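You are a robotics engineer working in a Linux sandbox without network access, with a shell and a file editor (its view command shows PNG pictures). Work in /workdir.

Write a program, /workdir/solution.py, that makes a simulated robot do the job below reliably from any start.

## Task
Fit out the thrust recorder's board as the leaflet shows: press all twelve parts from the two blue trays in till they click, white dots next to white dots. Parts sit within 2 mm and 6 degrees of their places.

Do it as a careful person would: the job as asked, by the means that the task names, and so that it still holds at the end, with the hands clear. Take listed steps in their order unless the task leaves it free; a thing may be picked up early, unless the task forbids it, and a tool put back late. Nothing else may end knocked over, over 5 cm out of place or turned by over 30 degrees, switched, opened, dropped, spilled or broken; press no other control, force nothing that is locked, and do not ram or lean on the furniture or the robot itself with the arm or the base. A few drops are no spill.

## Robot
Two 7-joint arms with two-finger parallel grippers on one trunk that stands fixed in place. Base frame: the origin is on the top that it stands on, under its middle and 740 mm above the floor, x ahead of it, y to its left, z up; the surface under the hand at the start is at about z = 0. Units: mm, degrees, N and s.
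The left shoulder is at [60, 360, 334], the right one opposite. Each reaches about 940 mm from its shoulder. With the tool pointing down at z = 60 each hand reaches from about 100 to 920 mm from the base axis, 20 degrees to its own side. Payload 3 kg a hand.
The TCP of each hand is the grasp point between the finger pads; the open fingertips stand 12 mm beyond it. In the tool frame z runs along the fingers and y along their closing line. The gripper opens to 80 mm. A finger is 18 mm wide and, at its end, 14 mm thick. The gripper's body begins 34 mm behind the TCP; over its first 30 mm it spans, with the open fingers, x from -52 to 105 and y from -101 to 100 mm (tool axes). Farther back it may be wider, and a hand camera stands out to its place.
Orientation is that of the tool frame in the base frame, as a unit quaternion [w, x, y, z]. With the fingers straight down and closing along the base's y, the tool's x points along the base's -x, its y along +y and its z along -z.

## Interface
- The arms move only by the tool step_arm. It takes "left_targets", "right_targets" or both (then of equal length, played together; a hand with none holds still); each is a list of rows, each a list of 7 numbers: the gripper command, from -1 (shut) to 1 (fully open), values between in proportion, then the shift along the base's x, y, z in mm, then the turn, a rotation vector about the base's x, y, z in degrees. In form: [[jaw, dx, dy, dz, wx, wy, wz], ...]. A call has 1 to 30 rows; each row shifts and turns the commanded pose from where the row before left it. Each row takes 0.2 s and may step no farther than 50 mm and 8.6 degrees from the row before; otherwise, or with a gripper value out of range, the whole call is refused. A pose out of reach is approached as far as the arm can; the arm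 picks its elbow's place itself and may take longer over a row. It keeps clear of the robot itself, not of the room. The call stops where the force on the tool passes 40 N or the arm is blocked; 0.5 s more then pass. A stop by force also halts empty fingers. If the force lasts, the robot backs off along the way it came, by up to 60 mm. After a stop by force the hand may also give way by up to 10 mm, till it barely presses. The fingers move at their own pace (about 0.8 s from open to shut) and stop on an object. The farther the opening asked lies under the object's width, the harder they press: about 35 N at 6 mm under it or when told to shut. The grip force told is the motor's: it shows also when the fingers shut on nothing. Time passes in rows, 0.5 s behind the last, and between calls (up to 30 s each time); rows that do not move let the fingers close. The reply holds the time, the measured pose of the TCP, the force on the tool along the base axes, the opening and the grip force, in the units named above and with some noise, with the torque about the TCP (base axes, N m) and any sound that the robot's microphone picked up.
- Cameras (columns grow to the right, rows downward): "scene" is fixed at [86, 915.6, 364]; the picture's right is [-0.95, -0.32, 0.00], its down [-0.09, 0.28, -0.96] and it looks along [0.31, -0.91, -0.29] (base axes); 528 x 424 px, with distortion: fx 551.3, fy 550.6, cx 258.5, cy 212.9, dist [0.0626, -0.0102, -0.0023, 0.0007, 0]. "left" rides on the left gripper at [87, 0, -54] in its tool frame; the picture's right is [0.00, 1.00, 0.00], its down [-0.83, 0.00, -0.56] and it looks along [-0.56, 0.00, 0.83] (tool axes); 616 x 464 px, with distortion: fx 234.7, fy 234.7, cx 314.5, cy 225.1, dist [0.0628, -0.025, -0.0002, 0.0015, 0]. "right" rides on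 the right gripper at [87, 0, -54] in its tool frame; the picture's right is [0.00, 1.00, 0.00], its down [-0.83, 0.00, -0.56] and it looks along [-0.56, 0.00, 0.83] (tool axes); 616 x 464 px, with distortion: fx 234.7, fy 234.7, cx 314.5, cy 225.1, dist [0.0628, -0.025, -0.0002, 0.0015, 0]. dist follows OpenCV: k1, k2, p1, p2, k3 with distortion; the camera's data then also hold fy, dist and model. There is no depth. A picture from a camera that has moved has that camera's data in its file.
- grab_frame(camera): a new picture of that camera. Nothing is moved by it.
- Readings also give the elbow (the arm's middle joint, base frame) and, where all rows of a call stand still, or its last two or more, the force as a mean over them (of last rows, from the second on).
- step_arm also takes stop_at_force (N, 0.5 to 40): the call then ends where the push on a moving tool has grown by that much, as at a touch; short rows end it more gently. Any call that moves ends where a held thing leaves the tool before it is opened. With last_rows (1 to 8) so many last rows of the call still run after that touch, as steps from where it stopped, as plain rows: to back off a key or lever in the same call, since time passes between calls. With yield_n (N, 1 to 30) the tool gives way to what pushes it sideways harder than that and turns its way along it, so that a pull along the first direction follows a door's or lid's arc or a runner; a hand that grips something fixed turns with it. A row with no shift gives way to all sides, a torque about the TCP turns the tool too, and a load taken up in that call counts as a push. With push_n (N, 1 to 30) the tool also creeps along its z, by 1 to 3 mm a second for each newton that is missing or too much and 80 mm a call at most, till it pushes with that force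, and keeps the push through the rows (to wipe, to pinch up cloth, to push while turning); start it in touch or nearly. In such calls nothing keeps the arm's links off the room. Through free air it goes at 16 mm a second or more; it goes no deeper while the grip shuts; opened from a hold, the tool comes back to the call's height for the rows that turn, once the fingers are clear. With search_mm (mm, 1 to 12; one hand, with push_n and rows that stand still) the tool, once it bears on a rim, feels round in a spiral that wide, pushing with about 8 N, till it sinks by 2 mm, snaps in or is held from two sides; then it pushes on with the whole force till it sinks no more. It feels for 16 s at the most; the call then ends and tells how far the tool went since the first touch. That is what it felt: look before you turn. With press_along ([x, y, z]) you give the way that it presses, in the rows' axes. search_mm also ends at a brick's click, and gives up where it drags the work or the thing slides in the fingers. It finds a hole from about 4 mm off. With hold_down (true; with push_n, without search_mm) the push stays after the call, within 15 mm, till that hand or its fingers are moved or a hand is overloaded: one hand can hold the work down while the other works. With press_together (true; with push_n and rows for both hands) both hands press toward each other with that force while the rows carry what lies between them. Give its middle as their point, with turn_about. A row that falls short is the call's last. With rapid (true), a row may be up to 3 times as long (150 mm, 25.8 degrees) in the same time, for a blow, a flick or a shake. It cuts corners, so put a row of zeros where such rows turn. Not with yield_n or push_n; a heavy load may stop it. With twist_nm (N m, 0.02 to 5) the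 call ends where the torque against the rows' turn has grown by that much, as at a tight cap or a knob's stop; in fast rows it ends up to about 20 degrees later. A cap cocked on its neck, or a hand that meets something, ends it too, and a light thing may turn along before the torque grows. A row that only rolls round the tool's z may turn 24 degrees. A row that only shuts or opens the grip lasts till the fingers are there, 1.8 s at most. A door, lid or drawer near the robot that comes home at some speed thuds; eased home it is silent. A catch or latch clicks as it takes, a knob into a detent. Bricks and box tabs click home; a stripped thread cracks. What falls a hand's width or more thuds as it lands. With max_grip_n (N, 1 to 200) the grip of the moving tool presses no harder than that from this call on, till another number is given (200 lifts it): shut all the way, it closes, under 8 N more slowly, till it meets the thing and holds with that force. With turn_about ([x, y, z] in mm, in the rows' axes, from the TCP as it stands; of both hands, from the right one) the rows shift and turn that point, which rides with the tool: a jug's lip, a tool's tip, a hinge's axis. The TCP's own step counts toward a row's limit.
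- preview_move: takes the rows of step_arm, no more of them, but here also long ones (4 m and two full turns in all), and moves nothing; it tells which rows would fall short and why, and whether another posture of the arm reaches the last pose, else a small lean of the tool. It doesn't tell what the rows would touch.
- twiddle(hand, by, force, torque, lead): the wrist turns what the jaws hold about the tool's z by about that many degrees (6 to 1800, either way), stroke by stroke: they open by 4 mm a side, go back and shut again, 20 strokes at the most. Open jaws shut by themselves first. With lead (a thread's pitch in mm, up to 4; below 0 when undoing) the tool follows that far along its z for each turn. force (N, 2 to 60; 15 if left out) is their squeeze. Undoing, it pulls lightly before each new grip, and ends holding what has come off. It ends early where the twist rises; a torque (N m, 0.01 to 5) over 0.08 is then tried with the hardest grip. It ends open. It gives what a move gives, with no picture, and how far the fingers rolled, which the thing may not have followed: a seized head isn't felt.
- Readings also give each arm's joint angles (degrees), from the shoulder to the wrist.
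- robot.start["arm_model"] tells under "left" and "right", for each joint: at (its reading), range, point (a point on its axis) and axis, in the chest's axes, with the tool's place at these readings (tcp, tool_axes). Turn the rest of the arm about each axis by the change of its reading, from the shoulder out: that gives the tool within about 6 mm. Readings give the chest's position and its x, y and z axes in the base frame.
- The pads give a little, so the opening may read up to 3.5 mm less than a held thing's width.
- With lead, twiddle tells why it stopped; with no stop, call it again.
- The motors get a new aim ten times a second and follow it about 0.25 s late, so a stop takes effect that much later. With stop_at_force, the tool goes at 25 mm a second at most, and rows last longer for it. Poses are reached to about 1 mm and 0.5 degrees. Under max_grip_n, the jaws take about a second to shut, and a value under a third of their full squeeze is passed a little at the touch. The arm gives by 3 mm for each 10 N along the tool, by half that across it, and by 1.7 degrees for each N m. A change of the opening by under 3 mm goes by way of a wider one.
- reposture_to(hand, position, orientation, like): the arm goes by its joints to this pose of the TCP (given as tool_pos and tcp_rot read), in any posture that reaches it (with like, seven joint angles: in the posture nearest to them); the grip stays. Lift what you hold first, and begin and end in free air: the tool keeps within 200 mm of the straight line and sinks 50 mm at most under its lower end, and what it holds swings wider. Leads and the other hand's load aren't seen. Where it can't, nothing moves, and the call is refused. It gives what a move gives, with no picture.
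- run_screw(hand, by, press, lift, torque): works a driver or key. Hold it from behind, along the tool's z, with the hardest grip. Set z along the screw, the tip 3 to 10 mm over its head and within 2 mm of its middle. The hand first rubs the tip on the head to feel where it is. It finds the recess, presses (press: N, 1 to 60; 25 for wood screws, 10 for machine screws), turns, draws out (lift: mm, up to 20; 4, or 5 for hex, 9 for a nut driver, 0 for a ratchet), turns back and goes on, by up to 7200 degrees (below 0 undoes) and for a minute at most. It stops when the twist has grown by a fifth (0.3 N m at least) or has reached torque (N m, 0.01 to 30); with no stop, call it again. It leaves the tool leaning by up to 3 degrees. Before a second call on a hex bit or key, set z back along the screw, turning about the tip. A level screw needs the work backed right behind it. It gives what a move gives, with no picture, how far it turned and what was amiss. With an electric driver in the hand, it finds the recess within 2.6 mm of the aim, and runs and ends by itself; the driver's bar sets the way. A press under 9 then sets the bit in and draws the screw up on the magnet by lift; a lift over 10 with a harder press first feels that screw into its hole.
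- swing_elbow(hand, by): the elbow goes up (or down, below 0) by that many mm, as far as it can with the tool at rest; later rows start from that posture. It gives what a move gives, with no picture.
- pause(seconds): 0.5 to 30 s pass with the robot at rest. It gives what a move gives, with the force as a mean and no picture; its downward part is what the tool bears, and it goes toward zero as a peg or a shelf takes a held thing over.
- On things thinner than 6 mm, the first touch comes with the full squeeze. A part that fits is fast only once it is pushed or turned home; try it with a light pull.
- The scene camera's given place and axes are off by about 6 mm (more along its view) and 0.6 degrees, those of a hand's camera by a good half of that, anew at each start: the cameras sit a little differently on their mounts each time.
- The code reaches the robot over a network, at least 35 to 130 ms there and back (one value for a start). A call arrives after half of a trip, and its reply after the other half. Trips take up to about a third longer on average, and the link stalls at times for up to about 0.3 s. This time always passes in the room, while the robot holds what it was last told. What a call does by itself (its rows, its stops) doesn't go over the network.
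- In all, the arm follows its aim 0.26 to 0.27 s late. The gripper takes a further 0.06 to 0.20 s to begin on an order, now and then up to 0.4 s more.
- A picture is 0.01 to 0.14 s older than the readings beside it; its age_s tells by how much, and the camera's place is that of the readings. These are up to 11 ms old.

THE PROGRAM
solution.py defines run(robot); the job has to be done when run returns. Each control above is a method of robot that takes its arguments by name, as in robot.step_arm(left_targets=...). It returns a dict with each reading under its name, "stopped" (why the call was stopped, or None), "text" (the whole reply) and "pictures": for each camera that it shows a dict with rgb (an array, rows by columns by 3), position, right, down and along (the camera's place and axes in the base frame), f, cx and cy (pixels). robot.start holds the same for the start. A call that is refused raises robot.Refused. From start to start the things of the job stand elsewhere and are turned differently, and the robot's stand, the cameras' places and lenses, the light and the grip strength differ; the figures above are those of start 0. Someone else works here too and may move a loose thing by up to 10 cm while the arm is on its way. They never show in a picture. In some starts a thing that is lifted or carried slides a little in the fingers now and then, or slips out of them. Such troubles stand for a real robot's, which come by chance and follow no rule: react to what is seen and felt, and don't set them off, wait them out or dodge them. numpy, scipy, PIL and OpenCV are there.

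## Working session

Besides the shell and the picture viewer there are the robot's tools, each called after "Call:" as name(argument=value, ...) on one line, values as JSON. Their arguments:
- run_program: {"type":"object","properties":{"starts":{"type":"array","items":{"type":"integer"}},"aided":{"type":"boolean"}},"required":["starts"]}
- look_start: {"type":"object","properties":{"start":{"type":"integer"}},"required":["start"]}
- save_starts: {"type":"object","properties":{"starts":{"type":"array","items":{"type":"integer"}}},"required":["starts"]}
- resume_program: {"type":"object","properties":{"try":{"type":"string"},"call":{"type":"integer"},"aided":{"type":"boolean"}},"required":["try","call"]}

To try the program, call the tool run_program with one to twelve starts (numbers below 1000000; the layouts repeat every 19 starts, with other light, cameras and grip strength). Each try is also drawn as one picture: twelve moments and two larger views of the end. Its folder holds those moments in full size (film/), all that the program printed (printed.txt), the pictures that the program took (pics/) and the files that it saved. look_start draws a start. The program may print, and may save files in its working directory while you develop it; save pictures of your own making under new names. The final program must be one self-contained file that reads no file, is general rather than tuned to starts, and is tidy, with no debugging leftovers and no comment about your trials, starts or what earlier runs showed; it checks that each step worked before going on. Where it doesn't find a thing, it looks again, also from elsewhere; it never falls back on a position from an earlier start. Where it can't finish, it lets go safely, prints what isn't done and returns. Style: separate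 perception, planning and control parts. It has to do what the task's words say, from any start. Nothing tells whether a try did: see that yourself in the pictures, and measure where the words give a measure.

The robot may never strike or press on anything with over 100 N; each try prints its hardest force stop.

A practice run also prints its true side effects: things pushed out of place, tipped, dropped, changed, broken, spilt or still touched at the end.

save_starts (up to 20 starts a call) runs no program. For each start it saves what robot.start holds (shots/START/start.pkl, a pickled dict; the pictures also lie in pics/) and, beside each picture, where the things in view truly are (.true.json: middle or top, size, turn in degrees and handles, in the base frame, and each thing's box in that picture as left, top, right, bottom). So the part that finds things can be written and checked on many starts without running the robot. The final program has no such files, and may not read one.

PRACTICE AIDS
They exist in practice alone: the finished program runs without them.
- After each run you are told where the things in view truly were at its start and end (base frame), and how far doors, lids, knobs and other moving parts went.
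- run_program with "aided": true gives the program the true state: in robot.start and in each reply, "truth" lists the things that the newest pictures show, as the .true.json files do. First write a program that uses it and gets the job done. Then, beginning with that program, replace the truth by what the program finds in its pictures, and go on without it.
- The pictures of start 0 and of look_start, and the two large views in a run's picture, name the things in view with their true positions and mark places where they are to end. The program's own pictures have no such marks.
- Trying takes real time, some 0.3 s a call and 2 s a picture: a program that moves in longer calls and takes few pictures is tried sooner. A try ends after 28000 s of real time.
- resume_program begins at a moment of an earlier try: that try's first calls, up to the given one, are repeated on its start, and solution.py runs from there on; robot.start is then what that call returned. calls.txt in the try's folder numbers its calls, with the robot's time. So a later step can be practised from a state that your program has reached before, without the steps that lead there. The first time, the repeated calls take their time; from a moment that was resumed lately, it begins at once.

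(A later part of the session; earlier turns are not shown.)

```bash
cd /workdir; cat src/f_parts.py src/g_survey.py
```

```text
# ======================================================================================================================
# Perception: a close look at a part
# ======================================================================================================================

def in_plain_light(view, hidden):
    """A view as it would be in even light, judged by the table and the trays where they are not hidden."""
    red, green, blue = np.moveaxis(view.rgb + 1e-3, -1, 0)
    wood = (1.1 * green < red) & (red < 1.6 * green) & (.45 * green < blue) & (blue < .85 * green)
    tray = (1.2 * red < blue) & (blue < 1.9 * red) & (1.1 * red < green) & (1.04 * green < blue)
    weight = (((wood | tray) & view.clear & ~hidden) + 1e-4).astype(np.float32)
    level = green / np.where(tray, PAINTS['tray'].colour[1], PAINTS['wood'].colour[1]).astype(np.float32)
    sums = cv2.resize(np.dstack([level * weight, weight]), None, fx=.125, fy=.125, interpolation=cv2.INTER_AREA)
    sums = blur(sums, 3.) + .03 * blur(sums, 12.)
    plain = copy.copy(view)
    plain.rgb = view.rgb / cv2.resize(sums[..., 0] / sums[..., 1], view.size[::-1])[..., None]
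    return plain


def rests(kind):
    """The ways in which a part may lie, each with how unlikely it is: on its pins, a side, an end or its head."""
    upright, head = (np.eye(3), 0.), (rot(X * 180), 1.)
    if kind.is_flat:
        return [upright, head] + [(rot(X * 70 * sign), 2.) for sign in (1, -1)]
    if kind.is_round:
        rolls = range(0, kind.key, 90)
        return [upright, head] + [(rot(X * 90) @ rot(Z * roll), .5) for roll in rolls]
    signs = (1, -1) if kind.key == 360 else (1,)
    return [upright, head] + [(rot(axis * 90 * sign), odds) for axis, odds in ((X, 0.), (Y, 1.)) for sign in signs]


def lowest(kind, pose):
    """The height of a part's lowest point."""
    return float(pose(kind.shape.corners)[:, 2].min())


class Evidence:
    """For the pixels of a patch, how much better each material explains them than what is known to be there."""

    FLOOR = .3

    def __init__(self, patch, known):
        self.patch, self.view, self.maps = patch, patch.view, {}
        self.ground = sum(PAINTS[name].likelihood(patch.image) for name in ('wood', 'tray')) / 2
        for shape, pose in known:
            for material, mask in self.masks(shape, pose).items():
                near = grow(mask, 2)
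                self.ground[near] = np.maximum(self.ground[near], PAINTS[material].likelihood(patch.image[near]))

    def masks(self, shape, pose):
        """For each material of a shape, the pixels that it covers."""
        if self.view.depth(pose(shape.box)).min() < 20:
            return {}
        self.patch.shape = shape
        names = sorted(set(shape.materials))
        canvas = np.array([0] + [names.index(name) + 1 for name in shape.materials], np.uint8)[self.patch.draw(pose)]
        seen = np.flatnonzero(np.bincount(canvas.ravel()))
        return {names[number - 1]: canvas == number for number in seen if number}

    def of(self, material):
        if material not in self.maps:
            odds = (PAINTS[material].likelihood(self.patch.image) + self.FLOOR) / (self.ground + self.FLOOR)
            self.maps[material] = (np.log(odds) * self.patch.clear * (material != 'pin')).astype(np.float32)
        return self.maps[material]

    def scores(self, shape, pose, reach):
        """The evidence for a shape at a pose, for each shift of its drawing by up to so many pixels."""
        total = np.zeros((2 * reach + 1,) * 2, np.float32)
        for material, mask in self.masks(shape, pose).items():
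            x, y, width, height = cv2.boundingRect(mask.astype(np.uint8))
            field = np.pad(self.of(material), reach)[y:y + height + 2 * reach, x:x + width + 2 * reach]
            total += cv2.matchTemplate(field, mask[y:y + height, x:x + width].astype(np.float32), cv2.TM_CCORR)
        return total

    def marks(self, kind, pose):
        """The evidence for white dots and dark holes, in light or shade: how they differ from the face round them."""
        masks, total = self.masks(kind.shape, pose), 0.
        for material, measure in (('dot', self.patch.image.min(2) + .03), ('hole', 1 / (self.patch.image.max(2) + .03))):
            if material in masks and kind.colour in masks:
                mark = masks[material] & self.patch.clear
                ring = masks[kind.colour] & grow(mark, 3) & ~grow(mark, 1)
                if ring.any():
                    total += float(np.clip(np.log(measure[mark] / np.median(measure[ring])) / .04 - 3, -5, 10).sum())
        return total

    def comb(self, shape, pose):
        """The evidence for a plug's pins, which mirror all colours: how they stand out from the gaps between them."""
        pins, *gaps = (self.masks(shape, pose @ Pose(shift * X)).get('pin') for shift in (0, 2.55, -2.55))
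        if pins is None or any(gap is None for gap in gaps):
            return 0.
        step = self.patch.image[pins].mean(0) - np.mean([self.patch.image[gap].mean(0) for gap in gaps], axis=0)
        return float(pins.sum() * min(norm(step) / .02, 8))


def gather(views, place, radius, known):
    """The evidence round a place in each of the views that show it."""
    room = Shape([block('', 0, 0, 2 * radius, 2 * radius, -14, 18)])
    return [Evidence(patch, known) for patch in (Patch(view, room, Pose(place), 4) for view in views) if patch.usable]


def weigh(clues, kind, pose):
    """The evidence for a part at a pose: in all, and for each pixel that it covers."""
    layers = [clue.of(material)[mask & clue.patch.clear] for clue in clues
              for material, mask in clue.masks(kind.shape, pose).items()]
    total = float(sum(layer.sum() for layer in layers))
    details = sum(clue.marks(kind, pose) + (kind is PLUG and clue.comb(kind.shape, pose)) for clue in clues)
    return total + details, total / max(sum(layer.size for layer in layers), 100)


def fit_part(kind, views, pose, slack, steps=COARSE_TO_FINE, axes=np.eye(3)):
    return align([Patch(view, kind.shape, pose) for view in views], pose, np.array(slack, float), steps, axes)


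def rough_poses(kind, clues, place, floor, reach):
    """For every way of lying and every turn, the best place near the given one; the likeliest first."""
    shape, span = kind.shape, np.arange(-reach, reach + .1, .7)
    offsets = np.stack(np.meshgrid(span, span, [0, 2, 4, 6.5, 9, 12]), -1).reshape(-1, 3)
    guesses = []
    for rest, odds in rests(kind):
        middle = np.array([*place[:2], floor - lowest(kind, Pose(-rest @ shape.middle, rest))])
        shifts = [np.round(clue.view.project(middle + offsets) - clue.view.project(middle)).astype(int) for clue in clues]
        for yaw in range(0, kind.key if abs(rest[2, 2]) > .5 else 360, 12):
            turn = rot(Z * yaw) @ rest
            pose, total = Pose(middle - turn @ shape.middle, turn), 0
            for clue, shift in zip(clues, shifts):
                most = abs(shift).max()
                total = total + clue.scores(shape, pose, most)[shift[:, 1] + most, shift[:, 0] + most]
            guesses.append((total.max() * (1 - .03 * odds), odds, pose.shifted(offsets[total.argmax()])))
    return sorted(guesses, key=first, reverse=True)


Finding = collections.namedtuple('Finding', 'kind pose strength margin')


def recognise(kinds, views, place, floor, known, reach=7):
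    """Which of the kinds lies near a place, and how, by views in plain light. None if none of them does.

    The finding's strength is its evidence for each pixel, its margin the share by which it beats any other reading.
    """
    clues = gather(views, [*place[:2], floor + 10], max(kind.radius for kind in kinds) + reach, known)
    if len(clues) < min(len(views), 2):
        return None
    found = []
    for kind in kinds:
        starts = []
        for _, odds, pose in rough_poses(kind, clues, place, floor, reach):
            if len(starts) < 6 and all(kind.turn_between(pose, other) > 35 for other in starts):
                starts.append(pose)
                pose = fit_part(kind, views, pose, [4, 4, 3, .1, .1, 8], (2., 1., 1., 0., 0., 0.))
                found.append((weigh(clues, kind, pose)[0] * (1 - .03 * odds), odds, kind, pose))
    for _, odds, kind, pose in sorted(found, key=first, reverse=True)[:3]:
        tilted = fit_part(kind, views, pose, [4, 4, 4, 15, 15, 8])
        if norm(pose.twist_to(tilted)[3:5]) > 7 + 8 * kind.is_round:
            found.append((weigh(clues, kind, tilted)[0] * (.98 - .03 * odds), odds, kind, tilted))
    evidence, _, kind, pose = max(found, key=first)
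    rival = max([0] + [one[0] for one in found if one[2] is not kind or kind.turn_between(one[3], pose) > 45])
    pose = fit_part(kind, views, pose, [4, 4, 3, .1, .1, 30], FINE)
    strength = min(weigh([clue], kind, pose)[1] for clue in clues)
    return Finding(kind, pose, strength, 1 - rival / evidence) if strength > 1.2 else None


def refit(kind, views, pose, known, slack):
    """A part's pose by new views, given a close one; and the strength of the evidence for it in the last view."""
    pose = fit_part(kind, views, pose, slack)
    return pose, weigh(gather(views[-1:], pose(kind.shape.middle), kind.radius + 3, known), kind, pose)[1]


def find_roll(kind, views, pose):
    """Turns a round part about its axis to where the views show its dot."""
    clues = gather(views, pose(kind.shape.middle), kind.radius + 3, ())
    return max((pose @ Pose(R=rot(Z * roll)) for roll in range(0, 360, 10)),
               key=lambda turned: sum(clue.marks(kind, turned) for clue in clues))


def fit_grip(view, kind, grip):
    """A held part's pose in the tool's frame, given the one it had.

    One view tells little about distance, so the part is taken to sit as deep as before unless it has clearly slid.
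    """
    pose = view.tool @ grip
    loose = fit_part(kind, [view], pose, [4, 1.5, 4, 1, 15, 2], (3., 3.) + COARSE_TO_FINE, view.tool.R)
    change = grip.twist_to(view.tool.inv() @ loose)
    if norm(change[[0, 2]]) < 1.6 and abs(change[4]) < 4:
        loose = fit_part(kind, [view], pose, [1, 1, .15, .3, 1, .7], COARSE_TO_FINE, view.tool.R)
    return view.tool.inv() @ loose


# ======================================================================================================================
# Perception: the whole table
# ======================================================================================================================

LOOKALIKES = (  # the kinds that look alike from afar, their colours, and how many parts of them there are
    ((DISPLAY,), ('teal',), 1), ((PROCESSOR,), ('blue',), 1), ((CLOCK,), ('purple',), 1), ((CURRENT,), ('red',), 1),
    ((AMPLIFIER, PLUG), ('green',), 4), ((RELAY,), ('orange',), 1), ((FUSE,), ('yellow',), 1),
    ((KNOB, BUZZER), ('cap', 'black'), 2))


def disc(radius):
    kernel = cv2.getStructuringElement(cv2.MORPH_ELLIPSE, (2 * int(radius) + 1,) * 2).astype(np.float32)
    return kernel / kernel.sum()


def shrink(mask, radius):
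    return ~grow(~mask, radius)


def blobs(mask, least):
    """The connected pieces of a mask that have at least so many pixels, the largest first."""
    _, labels, stats, _ = cv2.connectedComponentsWithStats(mask.astype(np.uint8))
    areas = stats[1:, cv2.CC_STAT_AREA]
    return [labels == k + 1 for k in np.argsort(-areas) if areas[k] >= least]


class Overview:
    """Views of the whole table from above, laid out on one chart."""

    def __init__(self, views, board):
        self.board, self.levels = board, {}
        self.views = [in_plain_light(view, view.outline(BOARD_BASE, board)) for view in views]
        self.chart = Chart([70, board.p[1] - 850], [680, board.p[1] + 850], 1.5)
        self.wood, self.tray = ([PAINTS[name].likelihood(view.rgb) for view in self.views] for name in ('wood', 'tray'))

    def layers(self, images, z):
        """An image for each view, projected on a level; and for each how much it counts, more when seen from above."""
        if z not in self.levels:
            grid = self.chart.grid(z)
            self.levels[z] = ([view.project(grid).astype(np.float32) for view in self.views], np.float32(
                [view.sees(grid) * (view.camera.p[2] / np.linalg.norm(grid - view.camera.p, axis=2)) ** 10
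                 for view in self.views]))
        maps, weights = self.levels[z]
        return np.array([cv2.remap(np.float32(image), pixels, None, cv2.INTER_LINEAR)
                         for image, pixels in zip(images, maps)]), weights

    def merged(self, images, z):
        layers, weights = self.layers(images, z)
        return (layers * weights).sum(0) / (weights.sum(0) + 1e-9)

    def covered_by(self, shape, pose, z):
        return self.merged([view.outline(shape, pose) for view in self.views], z) > .15

    def footprint(self, shape, pose):
        mask = np.zeros(self.chart.size, np.uint8)
        for low, high in zip(shape.low, shape.high):
            corners = pose(rectangle((low + high) / 2, X * (high - low) / 2, Y * (high - low) / 2))
            cv2.fillConvexPoly(mask, np.round(self.chart.pixels(corners)).astype(np.int32), 1)
        return mask > 0

    def find_trays(self):
        mask = self.merged([tray > wood + .5 for tray, wood in zip(self.tray, self.wood)], 10) > .5
        trays = []
        for blob in blobs(grow(shrink(shrink(grow(mask, 3), 3), 12), 12), 10000)[:2]:
            middle, _, yaw = cv2.minAreaRect(np.argwhere(blob)[:, ::-1].astype(np.float32))
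            pose = Pose(self.chart.places(middle), rot(Z * yaw))
            near = sorted(self.views, key=lambda view: norm(view.camera.p - pose.p))[:2]
            trays.append(align([Patch(view, TRAY, pose) for view in near], pose, np.array([5, 5, .1, .01, .01, 2]),
                               (2., 2., 1., 1., 0., 0.)))
        return trays

    def find_leaflet(self):
        """The middle of the leaflet's lower edge: where a white strip of its width borders on something else."""
        white = self.merged([(np.ptp(view.rgb, axis=2) < .22 * view.rgb.max(2)) & (view.rgb.max(2) > .45)
                             for view in self.views], 0)
        half = int(LEAFLET_WIDTH / 2 / self.chart.pitch)
        pattern = np.zeros((2 * half + 41, 161), np.float32)
        pattern[8:-8, 74:90] = -1
        pattern[20:-20, 80:90] = 1
        found = []
        for yaw in np.arange(-25, 25.1, .5):
            turned = cv2.warpAffine(pattern, cv2.getRotationMatrix2D((80, half + 20), -yaw, 1), pattern.shape[::-1])
            _, score, _, corner = cv2.minMaxLoc(cv2.matchTemplate(np.pad(white, ((0, 0), (0, 70))), turned, cv2.TM_CCORR))
            found.append((score, Pose(self.chart.places(np.add(corner, (79.5, half + 20))), rot(Z * yaw))))
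        return max(found, key=first)[1]

    def find_table(self):
        """Between which y the table is seen."""
        rows = np.flatnonzero((self.merged([wood > .3 for wood in self.wood], 0) > .5).sum(1) > 60)
        return self.chart.low[1] + self.chart.pitch * rows[[0, -1]]

    def find_clutter(self, known):
        """Where bulky things stand that are none of the known ones; and the same with their thin ends."""
        strange = (self.merged([wood < .3 for wood in self.wood], 0) > .4) & ~known
        strange = shrink(grow(strange, 2), 2)
        bulk = grow(shrink(strange, 12), 12)
        whole = bulk
        for _ in range(12):
            whole = grow(whole, 2) & strange
        return bulk, whole

    def find_parts(self, weight, known, seated):
        """For each group of lookalikes, the places where one may lie: (evidence, kinds, place, is among the likeliest).

        `weight` tells for each place how likely a loose part is there.
        """
        clues = [Evidence(Patch(view, DECK, Pose(view.camera.p * FLAT[:3]), 1000), known) for view in self.views]
        in_the_open = cv2.filter2D(self.merged([clue.ground > .3 for clue in clues], 10), -1, disc(22))
        weight = weight * np.clip(4 * in_the_open - 1.8, 0, 1) * np.clip(10 * self.levels[10][1].sum(0), 0, 1)
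        found, free = [], weight > 0
        for kinds, colours, count in LOOKALIKES:
            count -= sum(socket.kind in kinds for socket in seated)
            if count <= 0:
                continue
            evidence = self.merged([np.clip(np.max([clue.of(name) for name in colours], axis=0), 0, 4) for clue in clues], 10)
            radius = max(kind.radius for kind in kinds) / self.chart.pitch
            inner, wide = (cv2.filter2D(evidence * free, -1, disc(share * radius)) for share in (.85, 1.8))
            score = np.float32(blur(inner - wide, 2.) * weight * free)
            for rank in range(count + 3):
                _, strength, _, pixel = cv2.minMaxLoc(score)
                distance = np.hypot(*(np.indices(score.shape) - np.reshape(pixel[::-1], (2, 1, 1))))
                score[distance < radius] = 0
                free &= (distance > .9 * radius) | (rank >= count)
                found.append((strength, kinds, self.chart.places(pixel, 10), rank < count))
        return found

    def find_stands(self, tray):
        """Which slotted stands a tray has, and how they are turned: the choice that lies on the darkest places."""
        dark = self.merged([np.clip(1 - view.rgb[..., 2] / PAINTS['tray'].colour[2], 0, .3) for view in self.views], 10)
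        choices = [(stands, tray @ Pose(R=rot(Z * turn))) for stands in TRAY_STANDS for turn in (0, 90)]

        def darkness(choice):
            under = self.footprint(*choice)
            return dark[under].mean() - dark[grow(under, 7) & ~grow(under, 4)].mean()

        return max(choices, key=darkness)
```

```bash
cd /workdir; cat src/m_room.py src/n_sight.py
```

```text
# ======================================================================================================================
# Planning: what stands where
# ======================================================================================================================

class Boxes:
    """A set of boxes, each with its middle, its axes (as columns) and its half sizes."""

    def __init__(self, middles=(), axes=(), halves=()):
        self.middles, self.halves = np.reshape(middles, (-1, 3)), np.reshape(halves, (-1, 3))
        self.axes = np.reshape(axes, (-1, 3, 3))
        self.extents = np.einsum('nij,nj->ni', abs(self.axes), self.halves)

    @classmethod
    def between(cls, low, high, margin=0.):
        low, high = np.reshape(low, (-1, 3)), np.reshape(high, (-1, 3))
        return cls((low + high) / 2, [np.eye(3)] * len(low), (high - low) / 2 + margin)

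    @classmethod
    def round(cls, shape, margin=0.):
        return cls.between(shape.low, shape.high, margin)

    @classmethod
    def column(cls, place, radius, z0, z1):
        return cls([[*place[:2], (z0 + z1) / 2]] * 3, [rot(Z * turn) for turn in (0, 60, 120)],
                   [[radius, .58 * radius, (z1 - z0) / 2]] * 3)

    @classmethod
    def rod(cls, start, end):
        return cls((start + end) / 2, least_turn(Z, end - start), [2, 2, norm(end - start) / 2])

    def at(self, pose):
        return Boxes(pose(self.middles), pose.R @ self.axes, self.halves)

    def __add__(self, other):
        return Boxes(*(np.concatenate(pair) for pair in zip((self.middles, self.axes, self.halves),
                                                            (other.middles, other.axes, other.halves))))

    def bottom(self):
        return float((self.middles - self.extents)[:, 2].min())

    def gap(self, other, enough=10.):
        """A lower bound of the distance between the two sets, up to `enough`; below zero where they overlap."""
        apart = abs(self.middles[:, None] - other.middles) - self.extents[:, None] - other.extents
        i, j = np.nonzero(apart.max(2) < enough)
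        if not len(i):
            return enough
        one, two = self.axes[i].transpose(0, 2, 1), other.axes[j].transpose(0, 2, 1)
        lines = np.concatenate([one, two, np.cross(one[:, :, None], two[:, None]).reshape(-1, 9, 3)], axis=1)
        lengths = np.linalg.norm(lines, axis=2)
        gaps = (abs(lines @ (self.middles[i] - other.middles[j])[..., None])
                - abs(lines @ self.axes[i]) @ self.halves[i][..., None]
                - abs(lines @ other.axes[j]) @ other.halves[j][..., None])[..., 0]
        return min(enough, float(np.where(lengths > .05, gaps / np.maximum(lengths, .05), -np.inf).max(1).min()))


SHOULDERS = {'left': np.array([60., 360, 334]), 'right': np.array([60., -360, 334])}
ROBOT_BOXES = (Boxes.column(SHOULDERS['left'], 72, 0, 400) + Boxes.column(SHOULDERS['right'], 72, 0, 400)
               + Boxes.between([-100, -70, 0], [65, 70, 900]))
HAND_BOXES = Boxes.round(Shape(HAND_SOLIDS), 2.) + Boxes.round(Shape(WRIST_SOLIDS), 5.)
CLUTTER_HEIGHT = 80.


@functools.lru_cache(maxsize=None)
def hand_boxes(opening):
    return Boxes.round(Shape(finger_solids(opening))) + HAND_BOXES


def boxes_over(mask, chart, height, band=10):
    """Boxes of one height that cover a mask on a chart."""
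    lows, highs = [], []
    for column in range(0, mask.shape[1], band):
        steps = np.flatnonzero(np.diff(np.r_[0, mask[:, column:column + band].any(1), 0]))
        for start, end in steps.reshape(-1, 2):
            used = column + np.flatnonzero(mask[start:end, column:column + band].any(0))
            lows.append(chart.places([used[0], start]))
            highs.append(chart.places([used[-1], end], height))
    return Boxes.between(lows, highs, 5.)


class Part:
    """A loose part: at first only a place and the kinds that it may be, after a close look its kind and pose."""

    def __init__(self, kinds, place, is_likely=True):
        self.kinds, self.place, self.is_likely = kinds, place, is_likely
        self.pose, self.views = None, []

    @property
    def kind(self):
        return self.kinds[0]

    def identify(self, kind, pose, views):
        self.kinds, self.place, self.is_likely = (kind,), pose(kind.shape.middle), True
        self.pose, self.views = pose, views

    def boxes(self):
        if self.pose is None:
            return Boxes.column(self.place, max(kind.radius for kind in self.kinds) + 2, 0, 26)
        return Boxes.between(*self.kind.shape.bounds, .3).at(self.pose)


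class Scene:
    """All that is known about the table."""

    def __init__(self):
        self.board, self.leaflet, self.seated = None, None, []
        self.trays, self.parts = [], []
        self.bulky, self.small = ROBOT_BOXES, Boxes()

    def note_leaflet(self, overview, margin):
        self.leaflet = overview.find_leaflet()
        self.bulky = (ROBOT_BOXES + Boxes.round(LEAFLET, margin).at(self.leaflet @ LEAFLET_LEAN)
                      + Boxes.between([LEAFLET_DEPTH + 15, -2000, 0], [600, 2000, 2000]).at(self.leaflet))

    def note_all(self, overview):
        """Takes in all that a new survey shows."""
        self.note_leaflet(overview, 4.)
        self.trays = overview.find_trays()
        self.small = Boxes()
        for tray in self.trays:
            stands, pose = overview.find_stands(tray)
            self.small += Boxes.between(TRAY.low[1:], TRAY.high[1:], .3).at(tray) + Boxes.round(stands, .3).at(pose)
        leaflet = grow(overview.covered_by(LEAFLET, self.leaflet @ LEAFLET_LEAN, 10), 2)
        board = grow(overview.footprint(BOARD_BASE, self.board), 2)
        trays = [grow(overview.footprint(TRAY, tray), 5) for tray in self.trays]
        bulk, clutter = overview.find_clutter(np.any([leaflet, grow(board, 5)] + trays, axis=0))
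        right, left = overview.find_table()
        self.bulky += (boxes_over(clutter, overview.chart, CLUTTER_HEIGHT)
                       + Boxes.between([[-500, left, 0], [-500, right - 500, 0]], [[900, left + 500, 2000], [900, right, 2000]]))
        weight = np.select([leaflet | bulk, grow(clutter, 5), board], [0, .2, .5], 1)
        found = sorted(overview.find_parts(weight, self.known(), self.seated), key=first, reverse=True)
        self.parts = [Part(kinds, place, is_likely) for strength, kinds, place, is_likely in found if strength > .08]

    def known(self, without=None):
        """The shapes and poses of the board and of the parts that have been looked at closely."""
        return ([(shape, self.board) for shape in [BOARD_BASE, DECK] + board_shapes(self.seated)]
                + [(part.kind.shape, part.pose) for part in self.parts if part.pose and part is not without])

    def obstacles(self, without=None):
        """All that a hand must keep clear of, but for one part or socket. The table and the trays' floors are left out."""
        boxes = self.bulky + self.small
        if self.board:
            shapes = [BOARD_BASE] + [shape for socket, shape in zip(SOCKETS, board_shapes(self.seated)) if socket is not without]
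            boxes += Boxes.between([shape.bounds[0] for shape in shapes], [shape.bounds[1] for shape in shapes]).at(self.board)
        return sum((part.boxes() for part in self.parts if part.is_likely and part is not without), boxes)

    def floor_at(self, place):
        """The height of what a part at this place would stand on."""
        def is_over(shape, pose):
            return bool((abs(pose.inv()(place)[:2]) < shape.bounds[1, :2]).all())

        on_tray = any(is_over(TRAY, tray) for tray in self.trays)
        return self.board.p[2] + (DECK_Z if is_over(BOARD_BASE, self.board) else TRAY_FLOOR_Z if on_tray else 0)


# ======================================================================================================================
# Planning: ways for the hands
# ======================================================================================================================

DOWN = np.diag([-1., 1, -1])
WRIST_MIDDLE, WRIST_RANGE = {'left': -45., 'right': 45.}, 160.
NEAREST_REACH, FARTHEST_REACH = 252., 790.


def side_of(hand):
    return np.sign(SHOULDERS[hand][1])


def other_hand(hand):
    return 'left' if hand == 'right' else 'right'


def hand_turn(yaw, tilt=0., roll=0.):
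    """The tool's axes: fingers down, tilted with the camera's side down, rolled with one finger down, and turned."""
    return rot(Z * yaw) @ rot(X * roll) @ rot(-Y * tilt) @ DOWN


def yaw_of(pose):
    return heading(pose.R[:, 1]) - 90


def bearing(hand, point):
    return heading(point - SHOULDERS[hand])


def wrist_turn(hand, pose):
    """How far the wrist is turned from the middle of its range."""
    return wrap(yaw_of(pose) - bearing(hand, pose.p) - WRIST_MIDDLE[hand])


def radius_of(hand, pose):
    """How far the wrist stands out from the shoulder, as seen from above."""
    return norm((pose.p - 200 * pose.R[:, 2] - SHOULDERS[hand])[:2])


def strain(hand, pose):
    """How awkward a pose is for an arm: nothing in the middle of its reach, infinite beyond it."""
    radius, turn = radius_of(hand, pose), abs(wrist_turn(hand, pose))
    if not NEAREST_REACH < radius < FARTHEST_REACH or turn > WRIST_RANGE:
        return np.inf
    return (turn / 130) ** 4 + max(0, 310 - radius) / 30 + max(0, radius - 560) / 100


def sweep(hand, start, end, pace=20., turn=4.):
    """Poses from one to another, on a way that keeps off the shoulder and doesn't wind the wrist up."""
    shoulder = SHOULDERS[hand]
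    turns = [wrist_turn(hand, pose) + WRIST_MIDDLE[hand] for pose in (start, end)]
    leans = [rotvec(rot(-Z * yaw_of(pose)) @ pose.R @ DOWN) for pose in (start, end)]
    least = min(norm((pose.p - shoulder)[:2]) for pose in (start, end))
    swing = abs(turns[1] - turns[0] + wrap(bearing(hand, end.p) - bearing(hand, start.p))) + norm(leans[1] - leans[0])
    count = int(np.ceil(max(norm(end.p - start.p) / pace, swing / turn, 1)))
    poses = []
    for share in np.arange(1, count) / count:
        out = start.p + share * (end.p - start.p) - shoulder
        out[:2] *= max(1, min(least, 320) / norm(out[:2]))
        yaw = heading(out) + turns[0] + share * (turns[1] - turns[0])
        poses.append(Pose(shoulder + out, rot(Z * yaw) @ rot(leans[0] + share * (leans[1] - leans[0])) @ DOWN))
    return poses + [end]


def through(hand, marks, **steps):
    return [pose for a, b in zip(marks, marks[1:]) if norm(a.twist_to(b)) > .01 for pose in sweep(hand, a, b, **steps)] or marks[-1:]


def marks_between(start, end, height):
    """Up, over and down."""
    return [start, start.at_height(max(height, start.p[2])), end.at_height(max(height, end.p[2])), end]


def routes(hand, start, end, body, obstacles):
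    """Ways between two poses on which the body keeps clear: straight, else up and over, else by the middle of the reach."""
    def clearance(pose):
        boxes = body.at(pose)
        return min(boxes.gap(obstacles), boxes.bottom() - 20)

    needed = min(8., clearance(start) - .5, clearance(end) - .5)
    choices = [marks_between(start, end, height) for height in (0,) * (norm(end.p - start.p) < 120) + (100, 160, 240, 340)]
    ahead = np.mean([bearing(hand, pose.p) for pose in (start, end)])
    for height in (170, 330):
        middle = Pose(SHOULDERS[hand] * FLAT[:3] + rot(Z * ahead) @ [350, 0, height], hand_turn(ahead + WRIST_MIDDLE[hand]))
        marks = marks_between(start, end, 100)
        choices.append(marks[:2] + [middle] + marks[2:])
    tried = set()
    for marks in choices:
        heights = tuple(round(mark.p[2]) for mark in marks)
        if heights not in tried:
            tried.add(heights)
            way = through(hand, marks)
            if all(clearance(pose) > needed for pose in way):
                yield way[::-2][::-1]


# ======================================================================================================================
# Planning: where to look from
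# ======================================================================================================================

EYE_PLACE, EYE_SLANT = np.array([87., 0, -54]), 34.


def vantage(target, yaw, tilt, slant, distance, aside=0.):
    """The tool's pose from which its camera sees a target from that distance, and that far from straight above."""
    turn = hand_turn(yaw, tilt)
    return Pose(target - distance * hand_turn(yaw, slant) @ rot(X * aside)[:, 2] - turn @ EYE_PLACE, turn)


def overhead_poses(y, xs=(390, 350, 310)):
    """Poses for a look straight down from high above, the best first."""
    return [vantage(np.array([x, y, 0]), 0, -EYE_SLANT, 0, 340) for x in xs]


def parking_pose(hand, board):
    side = side_of(hand)
    return Pose([430, side * max(300, 340 + side * (board.p[1] if board else 0)), 470], DOWN)


def calibration_poses(hand, board):
    """For each of several quite different views of the board, the poses that would do, the best first."""
    ahead = bearing(hand, board.p) / 3
    wishes = ((0, -32, 0, 50), (0, 8, 0, -50), (-75, -15, 0, 0), (-35, -30, -40, -40), (35, 0, -20, 40), (75, -15, 0, 0))
    return [[vantage(board.p + [x, y, DECK_Z], ahead + yaw * share, tilt, tilt + EYE_SLANT - 4, distance)
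             for distance, share in ((155, 1), (185, 1), (185, .6), (230, .6))] for yaw, tilt, x, y in wishes]


def close_poses(scene, tools, target, misfit, liked):
    """Hands and poses for a close look at a place, the best first.

    `tools` has each hand's present pose, `misfit` tells by how many degrees a direction to look from is off the wish.
    """
    choices = []
    for yaw, tilt, dip, aside, distance in itertools.product(range(-180, 180, 30), (12, 0, -20, -35, -50), (4, -12, -30),
                                                             (0, 25, -25), (130, 170, 220)):
        pose = vantage(target, yaw, tilt, tilt + EYE_SLANT + dip, distance, aside)
        direction = pose(EYE_PLACE) - target
        if angle_between(direction, Z) < 52:
            cost = misfit(direction) / 7 + (distance - 130) / 25 + (abs(dip) + abs(aside)) / 30 + abs(tilt + 10) / 40
            for hand, tool in tools.items():
                swing = abs(wrist_turn(hand, pose) - wrist_turn(hand, tool))
                choices.append((cost + strain(hand, pose) + swing / 120 + 3 * (hand != liked), hand, pose))
    obstacles, seen = scene.obstacles(), collections.Counter()
    for cost, hand, pose in sorted(choices, key=first):
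        body, eye, turn = hand_boxes(FULL_OPENING).at(pose), pose(EYE_PLACE), (hand, *pose.R.round(2).flat)
        if (np.isfinite(cost) and seen[turn] < 2 and body.bottom() > 30 and body.gap(obstacles) > 6
                and Boxes.rod(eye, target + 20 * unit(eye - target)).gap(scene.bulky) > 0):
            seen[turn] += 1
            yield hand, pose
```

```bash
cd /workdir; cat src/o_holds.py src/p_plans.py src/r_arm.py
```

```text
# ======================================================================================================================
# Planning: how to hold a part
# ======================================================================================================================

class Hold:
    """A way to hold a part: the tool's pose in the part's frame, the width held and the opening to come in with."""

    def __init__(self, tool, width, play, cost):
        self.tool, self.width, self.cost = tool, width, cost
        self.opening = int(round(width + 2 * play))


def extent(kind, direction):
    """Half the size of a part's body along a direction of its own frame."""
    half = np.ptp(kind.body, axis=0) / 2
    if kind.is_round:
        return half[0] * norm(direction[:2]) + half[2] * abs(direction[2])
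    return half @ abs(direction)


def upper_side(kind, pose):
    """The side of a part that faces up, as a direction in its own frame."""
    up = pose.R[2]
    if kind.is_round and abs(up[2]) < .7:
        return unit(up * [1, 1, 0])
    axis = abs(up * [1, 1, 1 + .6 * kind.is_flat]).argmax()
    return np.eye(3)[axis] * np.sign(up[axis])


def closing_lines(kind, side):
    """The directions in which the fingers can close when they come from that side."""
    if abs(side[2]) > .7:
        return [rot(Z * turn)[:, 1] for turn in range(0, 360, 15 if kind.is_round else 90)]
    return [np.cross(side, Z), np.cross(Z, side), Z, -Z]


def hold_at(kind, side, line, bite, slide=0., tilt=0., play=4., cost=0.):
    """Fingers that come from a side, close along a line and reach `bite` past the body's near face."""
    across = np.cross(side, line)
    turn = np.array([across, line, -side]).T @ rot(-Y * tilt)
    lowest_corner = FINGER_REACH * abs(turn[:, 2] @ side) + FINGER_WIDTH / 2 * abs(turn[:, 0] @ side)
    place = (kind.body.mean(0) + side * (extent(kind, side) - bite + lowest_corner)
             + across * (slide - 9 * turn[:, 2] @ across))
    width = 2 * extent(kind, line)
    if abs(line[2]) > .7:
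        place, width = place - Z * (kind.body[:, 2].mean() - kind.height / 2), kind.height
    return Hold(Pose(place, turn), width, play, cost)


def bites(kind, side):
    """How far the fingers may reach down a part, the firmest first."""
    if kind.is_flat and abs(side[2]) > .7:
        return [4.3] if side[2] > 0 else [4.3, 2.6]
    full = 2 * extent(kind, side) - (1.5 if abs(side[2]) > .7 else .9)
    shallow = (9.5,) if kind.is_round and abs(side[2]) < .7 else (6.5, 3.8)
    return [min(full, 12.)] + [bite for bite in shallow if bite < full - 1]


def holds(kind, side, tilts, farthest):
    """The holds on a part from one side with these tilts, off its middle by so much at most; the best first."""
    found = []
    for line in closing_lines(kind, side):
        room = extent(kind, np.cross(side, line))
        steps = [step for step in (3, 6, 9, 13) if step <= min(farthest, room + 2 * (not kind.is_round))]
        for (rank, bite), slide, tilt, play in itertools.product(enumerate(bites(kind, side)), [0] + steps + [-step for step in steps],
                                                                 tilts, (4., 2.)):
            cost = (rank + abs(slide) / 4 + abs(tilt) / 12 + (4 - play) / 1.5 + 4 * (abs(line[2]) > .7)
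                    + (extent(kind, line) > room + 1) * (2 if room < 4 else .5))
            deeper = kind.is_flat * (side[2] > .7) * min(abs(tilt) / 12, 3)
            found.append(hold_at(kind, side, line, bite + deeper, slide, tilt, play, cost))
    return sorted(found, key=lambda hold: hold.cost)


def handover_holds(kind, side):
    """Pairs of holds for turning a part pins-down: one hand has it from the given side, the other takes it from above."""
    pairs, half = [], extent(kind, Z)
    for line, flip, play in itertools.product(closing_lines(kind, side), (1, -1), (4., 2.)):
        if abs(line[2]) > .7:
            continue
        cost = (4 - play) / 1.5
        if kind.is_flat:
            givers = [hold_at(kind, side, line, bite, play=play) for bite in bites(kind, side)] * int(side[2] < -.7)
            taker = hold_at(kind, Z, flip * np.cross(Z, line), bites(kind, Z)[0])
        else:
            taker = hold_at(kind, Z, flip * line, half - .5)
            if side[2] < -.7:
                givers = [hold_at(kind, side, line, half - 1, play=play)]
            else:
                camera_up = np.cross(side, line)[2]
                givers = [hold_at(kind, side, line, bites(kind, side)[0], -camera_up * (FINGER_WIDTH / 2 + 1), play=play)]
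                cost += 2 * (camera_up > 0) + (taker.tool.R[:, 0] @ side > 0)
        for rank, giver in enumerate(givers):
            if HAND_BOXES.at(giver.tool).gap(HAND_BOXES.at(taker.tool)) > 2:
                giver.cost = cost + rank
                pairs.append((giver, taker))
    return sorted(pairs, key=lambda pair: pair[0].cost)


def meeting_poses(giver_hand, giver, taker):
    """Poses of a part in mid-air at which the two hands, leaning toward each other, could both hold it."""
    one, two = -giver.tool.R[:, 2], -taker.tool.R[:, 2]
    toward = unit(one - two)
    if norm(one + two) > .5:
        ups, heights = [unit(one + two)], (140, 220)
    else:
        cameras = giver.tool.R[:, 0] + taker.tool.R[:, 0]
        ups, heights = [unit(cameras if norm(cameras) > .5 else giver.tool.R[:, 0]) * sign for sign in (1, -1)], (200, 300)
    for spin, z, x, up in itertools.product((0, 25, -25, 50, -50), heights, (400, 350, 300), ups):
        outward = rot(Z * spin) @ Y * side_of(giver_hand)
        turn = np.array([outward, Z, np.cross(outward, Z)]).T @ np.array([toward, up, np.cross(toward, up)])
        yield Pose([x, 0, z], turn)


# ======================================================================================================================
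# Planning: what to do with a part. Each function gives its choices, the best first; the arm's reach is asked later.
# ======================================================================================================================

def approach(tool):
    """The poses by which a hand leaves a part that it has gripped: straight up, then back along its fingers."""
    lifted = tool.shifted(16 * Z)
    return [lifted, lifted.shifted(26 * unit(Z - tool.R[:, 2]))]


def room_for(tool, opening, obstacles, floor=0.):
    """How much room the open hand has at a pose and on its way there; below zero if it would touch something."""
    body = hand_boxes(opening)
    if body.at(tool).bottom() < floor + .3:
        return -1.
    room = body.at(tool).gap(obstacles)
    return room if room < 0 else min([room] + [body.at(pose).gap(obstacles) for pose in approach(tool)])


def tightness(room):
    return np.inf if room < .4 else max(0., 3 - room) * .7


def pick_choices(scene, part, options):
    """Those of the holds that a hand can take on a part where it lies: (cost, hand, hold)."""
    obstacles, floor = scene.obstacles(part), lowest(part.kind, part.pose)
    choices, counts = [], collections.Counter()
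    for hold in options:
        tool, turn = part.pose @ hold.tool, tuple(hold.tool.R.round(2).flat)
        strains = {hand: strain(hand, tool) for hand in SHOULDERS}
        if counts[turn] < 6 and min(strains.values()) < np.inf and tool.R[2, 2] < -.5:
            cost = hold.cost + tightness(room_for(tool, hold.opening, obstacles, floor))
            counts[turn] += cost < np.inf
            choices += [(cost + strains[hand], hand, hold) for hand in SHOULDERS if cost + strains[hand] < np.inf]
    return sorted(choices, key=first)


def one_of_each_turn(choices):
    """The best choice for each hand and each way of turning it."""
    best = {}
    for choice in sorted(choices, key=first):
        best.setdefault((choice[1], *choice[2].tool.R.round(2).flat), choice)
    return [choice[1:] for choice in best.values()]


def seat_choices(scene, socket, hand, grip, opening):
    """The poses of the part, in the board's frame, at which a hand with that grip can seat it: (cost, pose)."""
    obstacles = scene.obstacles(socket)
    choices = []
    for spin in socket.kind.spins():
        seat = socket.seat @ Pose(R=spin)
        tool = scene.board @ seat @ grip.inv()
        cost = strain(hand, tool)
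        if cost < np.inf:
            choices.append((cost + tightness(room_for(tool, opening, obstacles) + .5), seat))
    return sorted((choice for choice in choices if choice[0] < np.inf), key=first)


def direct_plans(scene, part, socket, liked):
    """Ways for one hand to take an upright part and seat it: (hand, hold, the tool's pose at the socket)."""
    plans = []
    for cost, hand, hold in pick_choices(scene, part, holds(part.kind, Z, (0, 12, -12), 3))[:60]:
        for more, seat in seat_choices(scene, socket, hand, hold.tool.inv(), hold.opening)[:1]:
            plans.append((cost + more + .7 * (hand != liked), hand, hold, scene.board @ seat @ hold.tool))
    return one_of_each_turn(plans)[:12]


def handover_plans(scene, part, socket):
    """Ways to turn a part pins-down between the hands: (first hand, its hold, the other's hold, where they meet, seats)."""
    pairs = dict(handover_holds(part.kind, upper_side(part.kind, part.pose)))
    obstacles, plans = scene.obstacles(part), []
    for cost, hand, giver in pick_choices(scene, part, list(pairs)):
        taker, other = pairs[giver], other_hand(hand)
        seats = seat_choices(scene, socket, other, taker.tool.inv(), taker.opening)[:1]
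        if not seats and not (part.kind.is_flat or part.kind.is_round or part.kind is RELAY):
            continue
        meetings = (meeting for meeting in meeting_poses(hand, giver, taker) if all(
            abs(wrist_turn(name, meeting @ hold.tool)) < WRIST_RANGE
            and (hand_boxes(hold.opening) + HAND_BOXES.at(Pose([-20, 0, -80]))).at(meeting @ hold.tool).gap(obstacles) > 8
            for name, hold in ((hand, giver), (other, taker))))
        ends = [scene.board @ seat @ taker.tool for _, seat in seats]
        for rank, meeting in enumerate(itertools.islice(meetings, 0, 24, 3)):
            plans.append((cost + (seats[0][0] if seats else 4) + rank, hand, giver, taker, meeting, ends))
    return [plan[1:] for plan in sorted(plans, key=first)[:40]]


def move_plans(scene, part):
    """Any way at all to take a part, so as to put it down where there is more room: (hand, hold)."""
    options = holds(part.kind, upper_side(part.kind, part.pose), (0, 15, -15, 30, -30, 45, -45), 13)
    return one_of_each_turn(pick_choices(scene, part, options))[:30]


def resting_tools(scene, hand, tool, kind, grip, opening):
    """Poses of the tool at which a held part lies level at a roomy place, with the side up that the hand came from."""
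    side = upper_side(kind, Pose(R=DOWN) @ grip)
    rest = least_turn(side, Z) if side[2] > -.7 else rot(X * 180)
    obstacles, spots = scene.obstacles(), []
    for x, y in itertools.product(range(190, 470, 20), range(-330, 340, 20)):
        spot = np.array([x, y + scene.board.p[1] / 2, 0.])
        if (Boxes.column(spot, kind.radius + 24, 0, 50) + Boxes.column(spot, 115, 55, 130)).gap(obstacles, 1.) > 0:
            strains = [min(3, strain(name, Pose(spot, hand_turn(bearing(name, spot) + WRIST_MIDDLE[name])))) for name in SHOULDERS]
            spots.append((sum(strains) + norm((spot - tool.p)[:2]) / 300, spot))
    for _, spot in sorted(spots, key=first)[:40:4]:
        choices = []
        for turn in range(0, 360, 45):
            lying = Pose(R=rot(Z * (heading(scene.board.R[:, 0]) + turn)) @ rest)
            lying = lying.shifted(spot - lying(kind.shape.middle) * FLAT[:3] + Z * (scene.floor_at(spot) - lowest(kind, lying)))
            goal = lying @ grip.inv()
            if room_for(goal, opening, obstacles, -5) > 3:
                choices.append((strain(hand, goal) + abs(wrist_turn(hand, goal)) / 100 + abs(wrap(turn)) / 200, goal))
        yield from (goal for cost, goal in sorted(choices, key=first)[:2] if cost < np.inf)


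def drag_plans(scene, part):
    """Ways to draw a part out of a corner under the shut fingertips: (hand, the tool's pose on the part, the shift)."""
    obstacles, own = scene.obstacles(part), part.boxes()
    top = part.pose(part.kind.shape.corners)[:, 2].max()
    middle = np.r_[part.pose(part.kind.body.mean(0))[:2], top]
    nearest = min(SHOULDERS.values(), key=lambda shoulder: norm(shoulder - middle))
    shifts = []
    for turn in range(0, 360, 15):
        shift = rot(Z * turn) @ X * 28
        rooms = [own.at(Pose(share * shift)).gap(obstacles, 20.) for share in (0, .3, .6, 1)]
        if min(rooms[1:]) > min(rooms[0], 1.) - .5:
            outward = unit((middle - nearest) * FLAT[:3]) @ shift * (norm((middle - nearest)[:2]) < 270)
            shifts.append((rooms[-1] + outward, shift))
    plans = []
    for rank, (_, shift) in enumerate(sorted(shifts, key=first, reverse=True)[:3]):
        for yaw, tilt, roll, ahead in itertools.product(range(0, 360, 30), (0, -25, -45, 25, 45), (0, 25, -25), (0, 6)):
            turn = hand_turn(yaw, tilt, roll)
            tips = rectangle(FINGER_REACH * Z, FINGER_WIDTH / 2 * X, FINGER_THICKNESS * Y) @ turn.T
            tool = Pose(middle + ahead * unit(shift) - tips[tips[:, 2] < tips[:, 2].min() + 1].mean(0), turn)
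            strains = {hand: strain(hand, tool) for hand in SHOULDERS}
            if min(strains.values()) < np.inf and min(room_for(pose, 0, obstacles) for pose in (tool, tool.shifted(shift))) > .2:
                plans += [(strains[hand] + rank / 2 + abs(tilt) / 15 + abs(roll) / 8 + ahead / 4, hand, tool, shift)
                          for hand in SHOULDERS if strains[hand] < np.inf]
    return [plan[1:] for plan in sorted(plans, key=first)[:120:2]]


# ======================================================================================================================
# Control: the arms
# ======================================================================================================================

class Setback(Exception):
    """A step did not work out; the message tells how."""


def rows_along(start, way, jaw, pace=45., turn=8.):
    """Rows of step_arm that lead through the poses."""
    rows = []
    for pose in way:
        twist = start.twist_to(pose)
        count = int(np.ceil(max(norm(twist[:3]) / pace, norm(twist[3:]) / turn, 1)))
        rows += [[jaw, *map(float, twist / count)]] * count
        start = pose
    return rows


class Arm:
    """One arm with its hand and its camera. Every move is laid out from where the hand is measured to be."""

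    def __init__(self, robot, name, readings):
        self.robot, self.name, self.readings = robot, name, readings
        self.opening = FULL_OPENING
        self.mount = Pose()
        self.eye = self.pose.inv() @ View(robot.start['pictures'][name]).told

    def reading(self, what):
        return self.readings[f'{self.name}_{what}']

    @property
    def pose(self):
        return Pose(self.reading('tool_pos'), Rotation.from_quat(np.roll(self.reading('tcp_rot'), -1)).as_matrix())

    @property
    def width(self):
        return float(self.reading('gripper_width'))

    @property
    def force(self):
        return np.array(self.reading('ft_force'), float)

    @property
    def jaw(self):
        return float(np.clip(2 * self.opening / FULL_OPENING - 1, -1, 1))

    def still(self, count):
        return [[self.jaw, 0, 0, 0, 0, 0, 0]] * count

    def play(self, rows, **options):
        """Runs the rows; gives the reason if they were stopped."""
        for begin in range(0, len(rows), 30):
            self.readings.update(self.robot.step_arm(**{f'{self.name}_targets': rows[begin:begin + 30]}, **options))
            if self.readings['stopped']:
                return self.readings['stopped']
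        return None

    def follow(self, way, pace=45., rest=1):
        """Moves through free air. What the arm had given under a load is made up in a second move."""
        stopped = self.play(rows_along(self.pose, way, self.jaw, pace) + self.still(rest))
        if not stopped and 3 < norm(way[-1].p - self.pose.p) < 15:
            stopped = self.play(rows_along(self.pose, way[-1:], self.jaw, pace) + self.still(rest))
        miss = self.pose.twist_to(way[-1])
        if stopped or norm(miss[:3]) > 5 or norm(miss[3:]) > 4:
            raise Setback(f'the {self.name} hand did not get where it was sent ({stopped or "out of reach"})')

    def settle(self, pose, back, within=.6):
        """Comes exactly to a pose. The joints stick a little, so each correction comes in anew from `back`."""
        for _ in range(4):
            miss = self.pose.twist_to(pose)
            if norm(np.cross(miss[:3], unit(back))) < within and norm(miss[:3]) < 2 * within and norm(miss[3:]) < .6:
                break
            self.follow([pose.shifted(back), pose.shifted(back), pose.shifted(back / 2), pose])

    def feel(self, shift, force, pace=3.):
        """Moves slowly by the shift, or till it meets that force; tells whether it met it."""
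        return bool(self.play(rows_along(self.pose, [self.pose.shifted(shift)], self.jaw, pace), stop_at_force=force))

    def set_opening(self, opening, **options):
        self.opening = opening
        self.play(self.still(2), **options)

    def can_follow(self, way):
        """Asks the robot whether the arm gets through all these poses."""
        way = way[::-1][::int(np.ceil(len(way) / 28))][::-1]
        rows = rows_along(self.pose, way, self.jaw, 1e4, 1e4)
        try:
            return 'every row' in self.robot.preview_move(**{f'{self.name}_targets': rows})['text']
        except self.robot.Refused:
            return False

    def look(self):
        """A new view from the hand's camera, with the hand itself masked out."""
        view = View(self.robot.grab_frame(camera=self.name)['pictures'][self.name], self.mount)
        view.tool = view.told @ self.eye.inv()
        view.whole = view.clear
        view.clear = view.clear & ~grow(view.outline(Shape(finger_solids(self.width) + HAND_SOLIDS[:1]), view.tool), 4)
        return view
```

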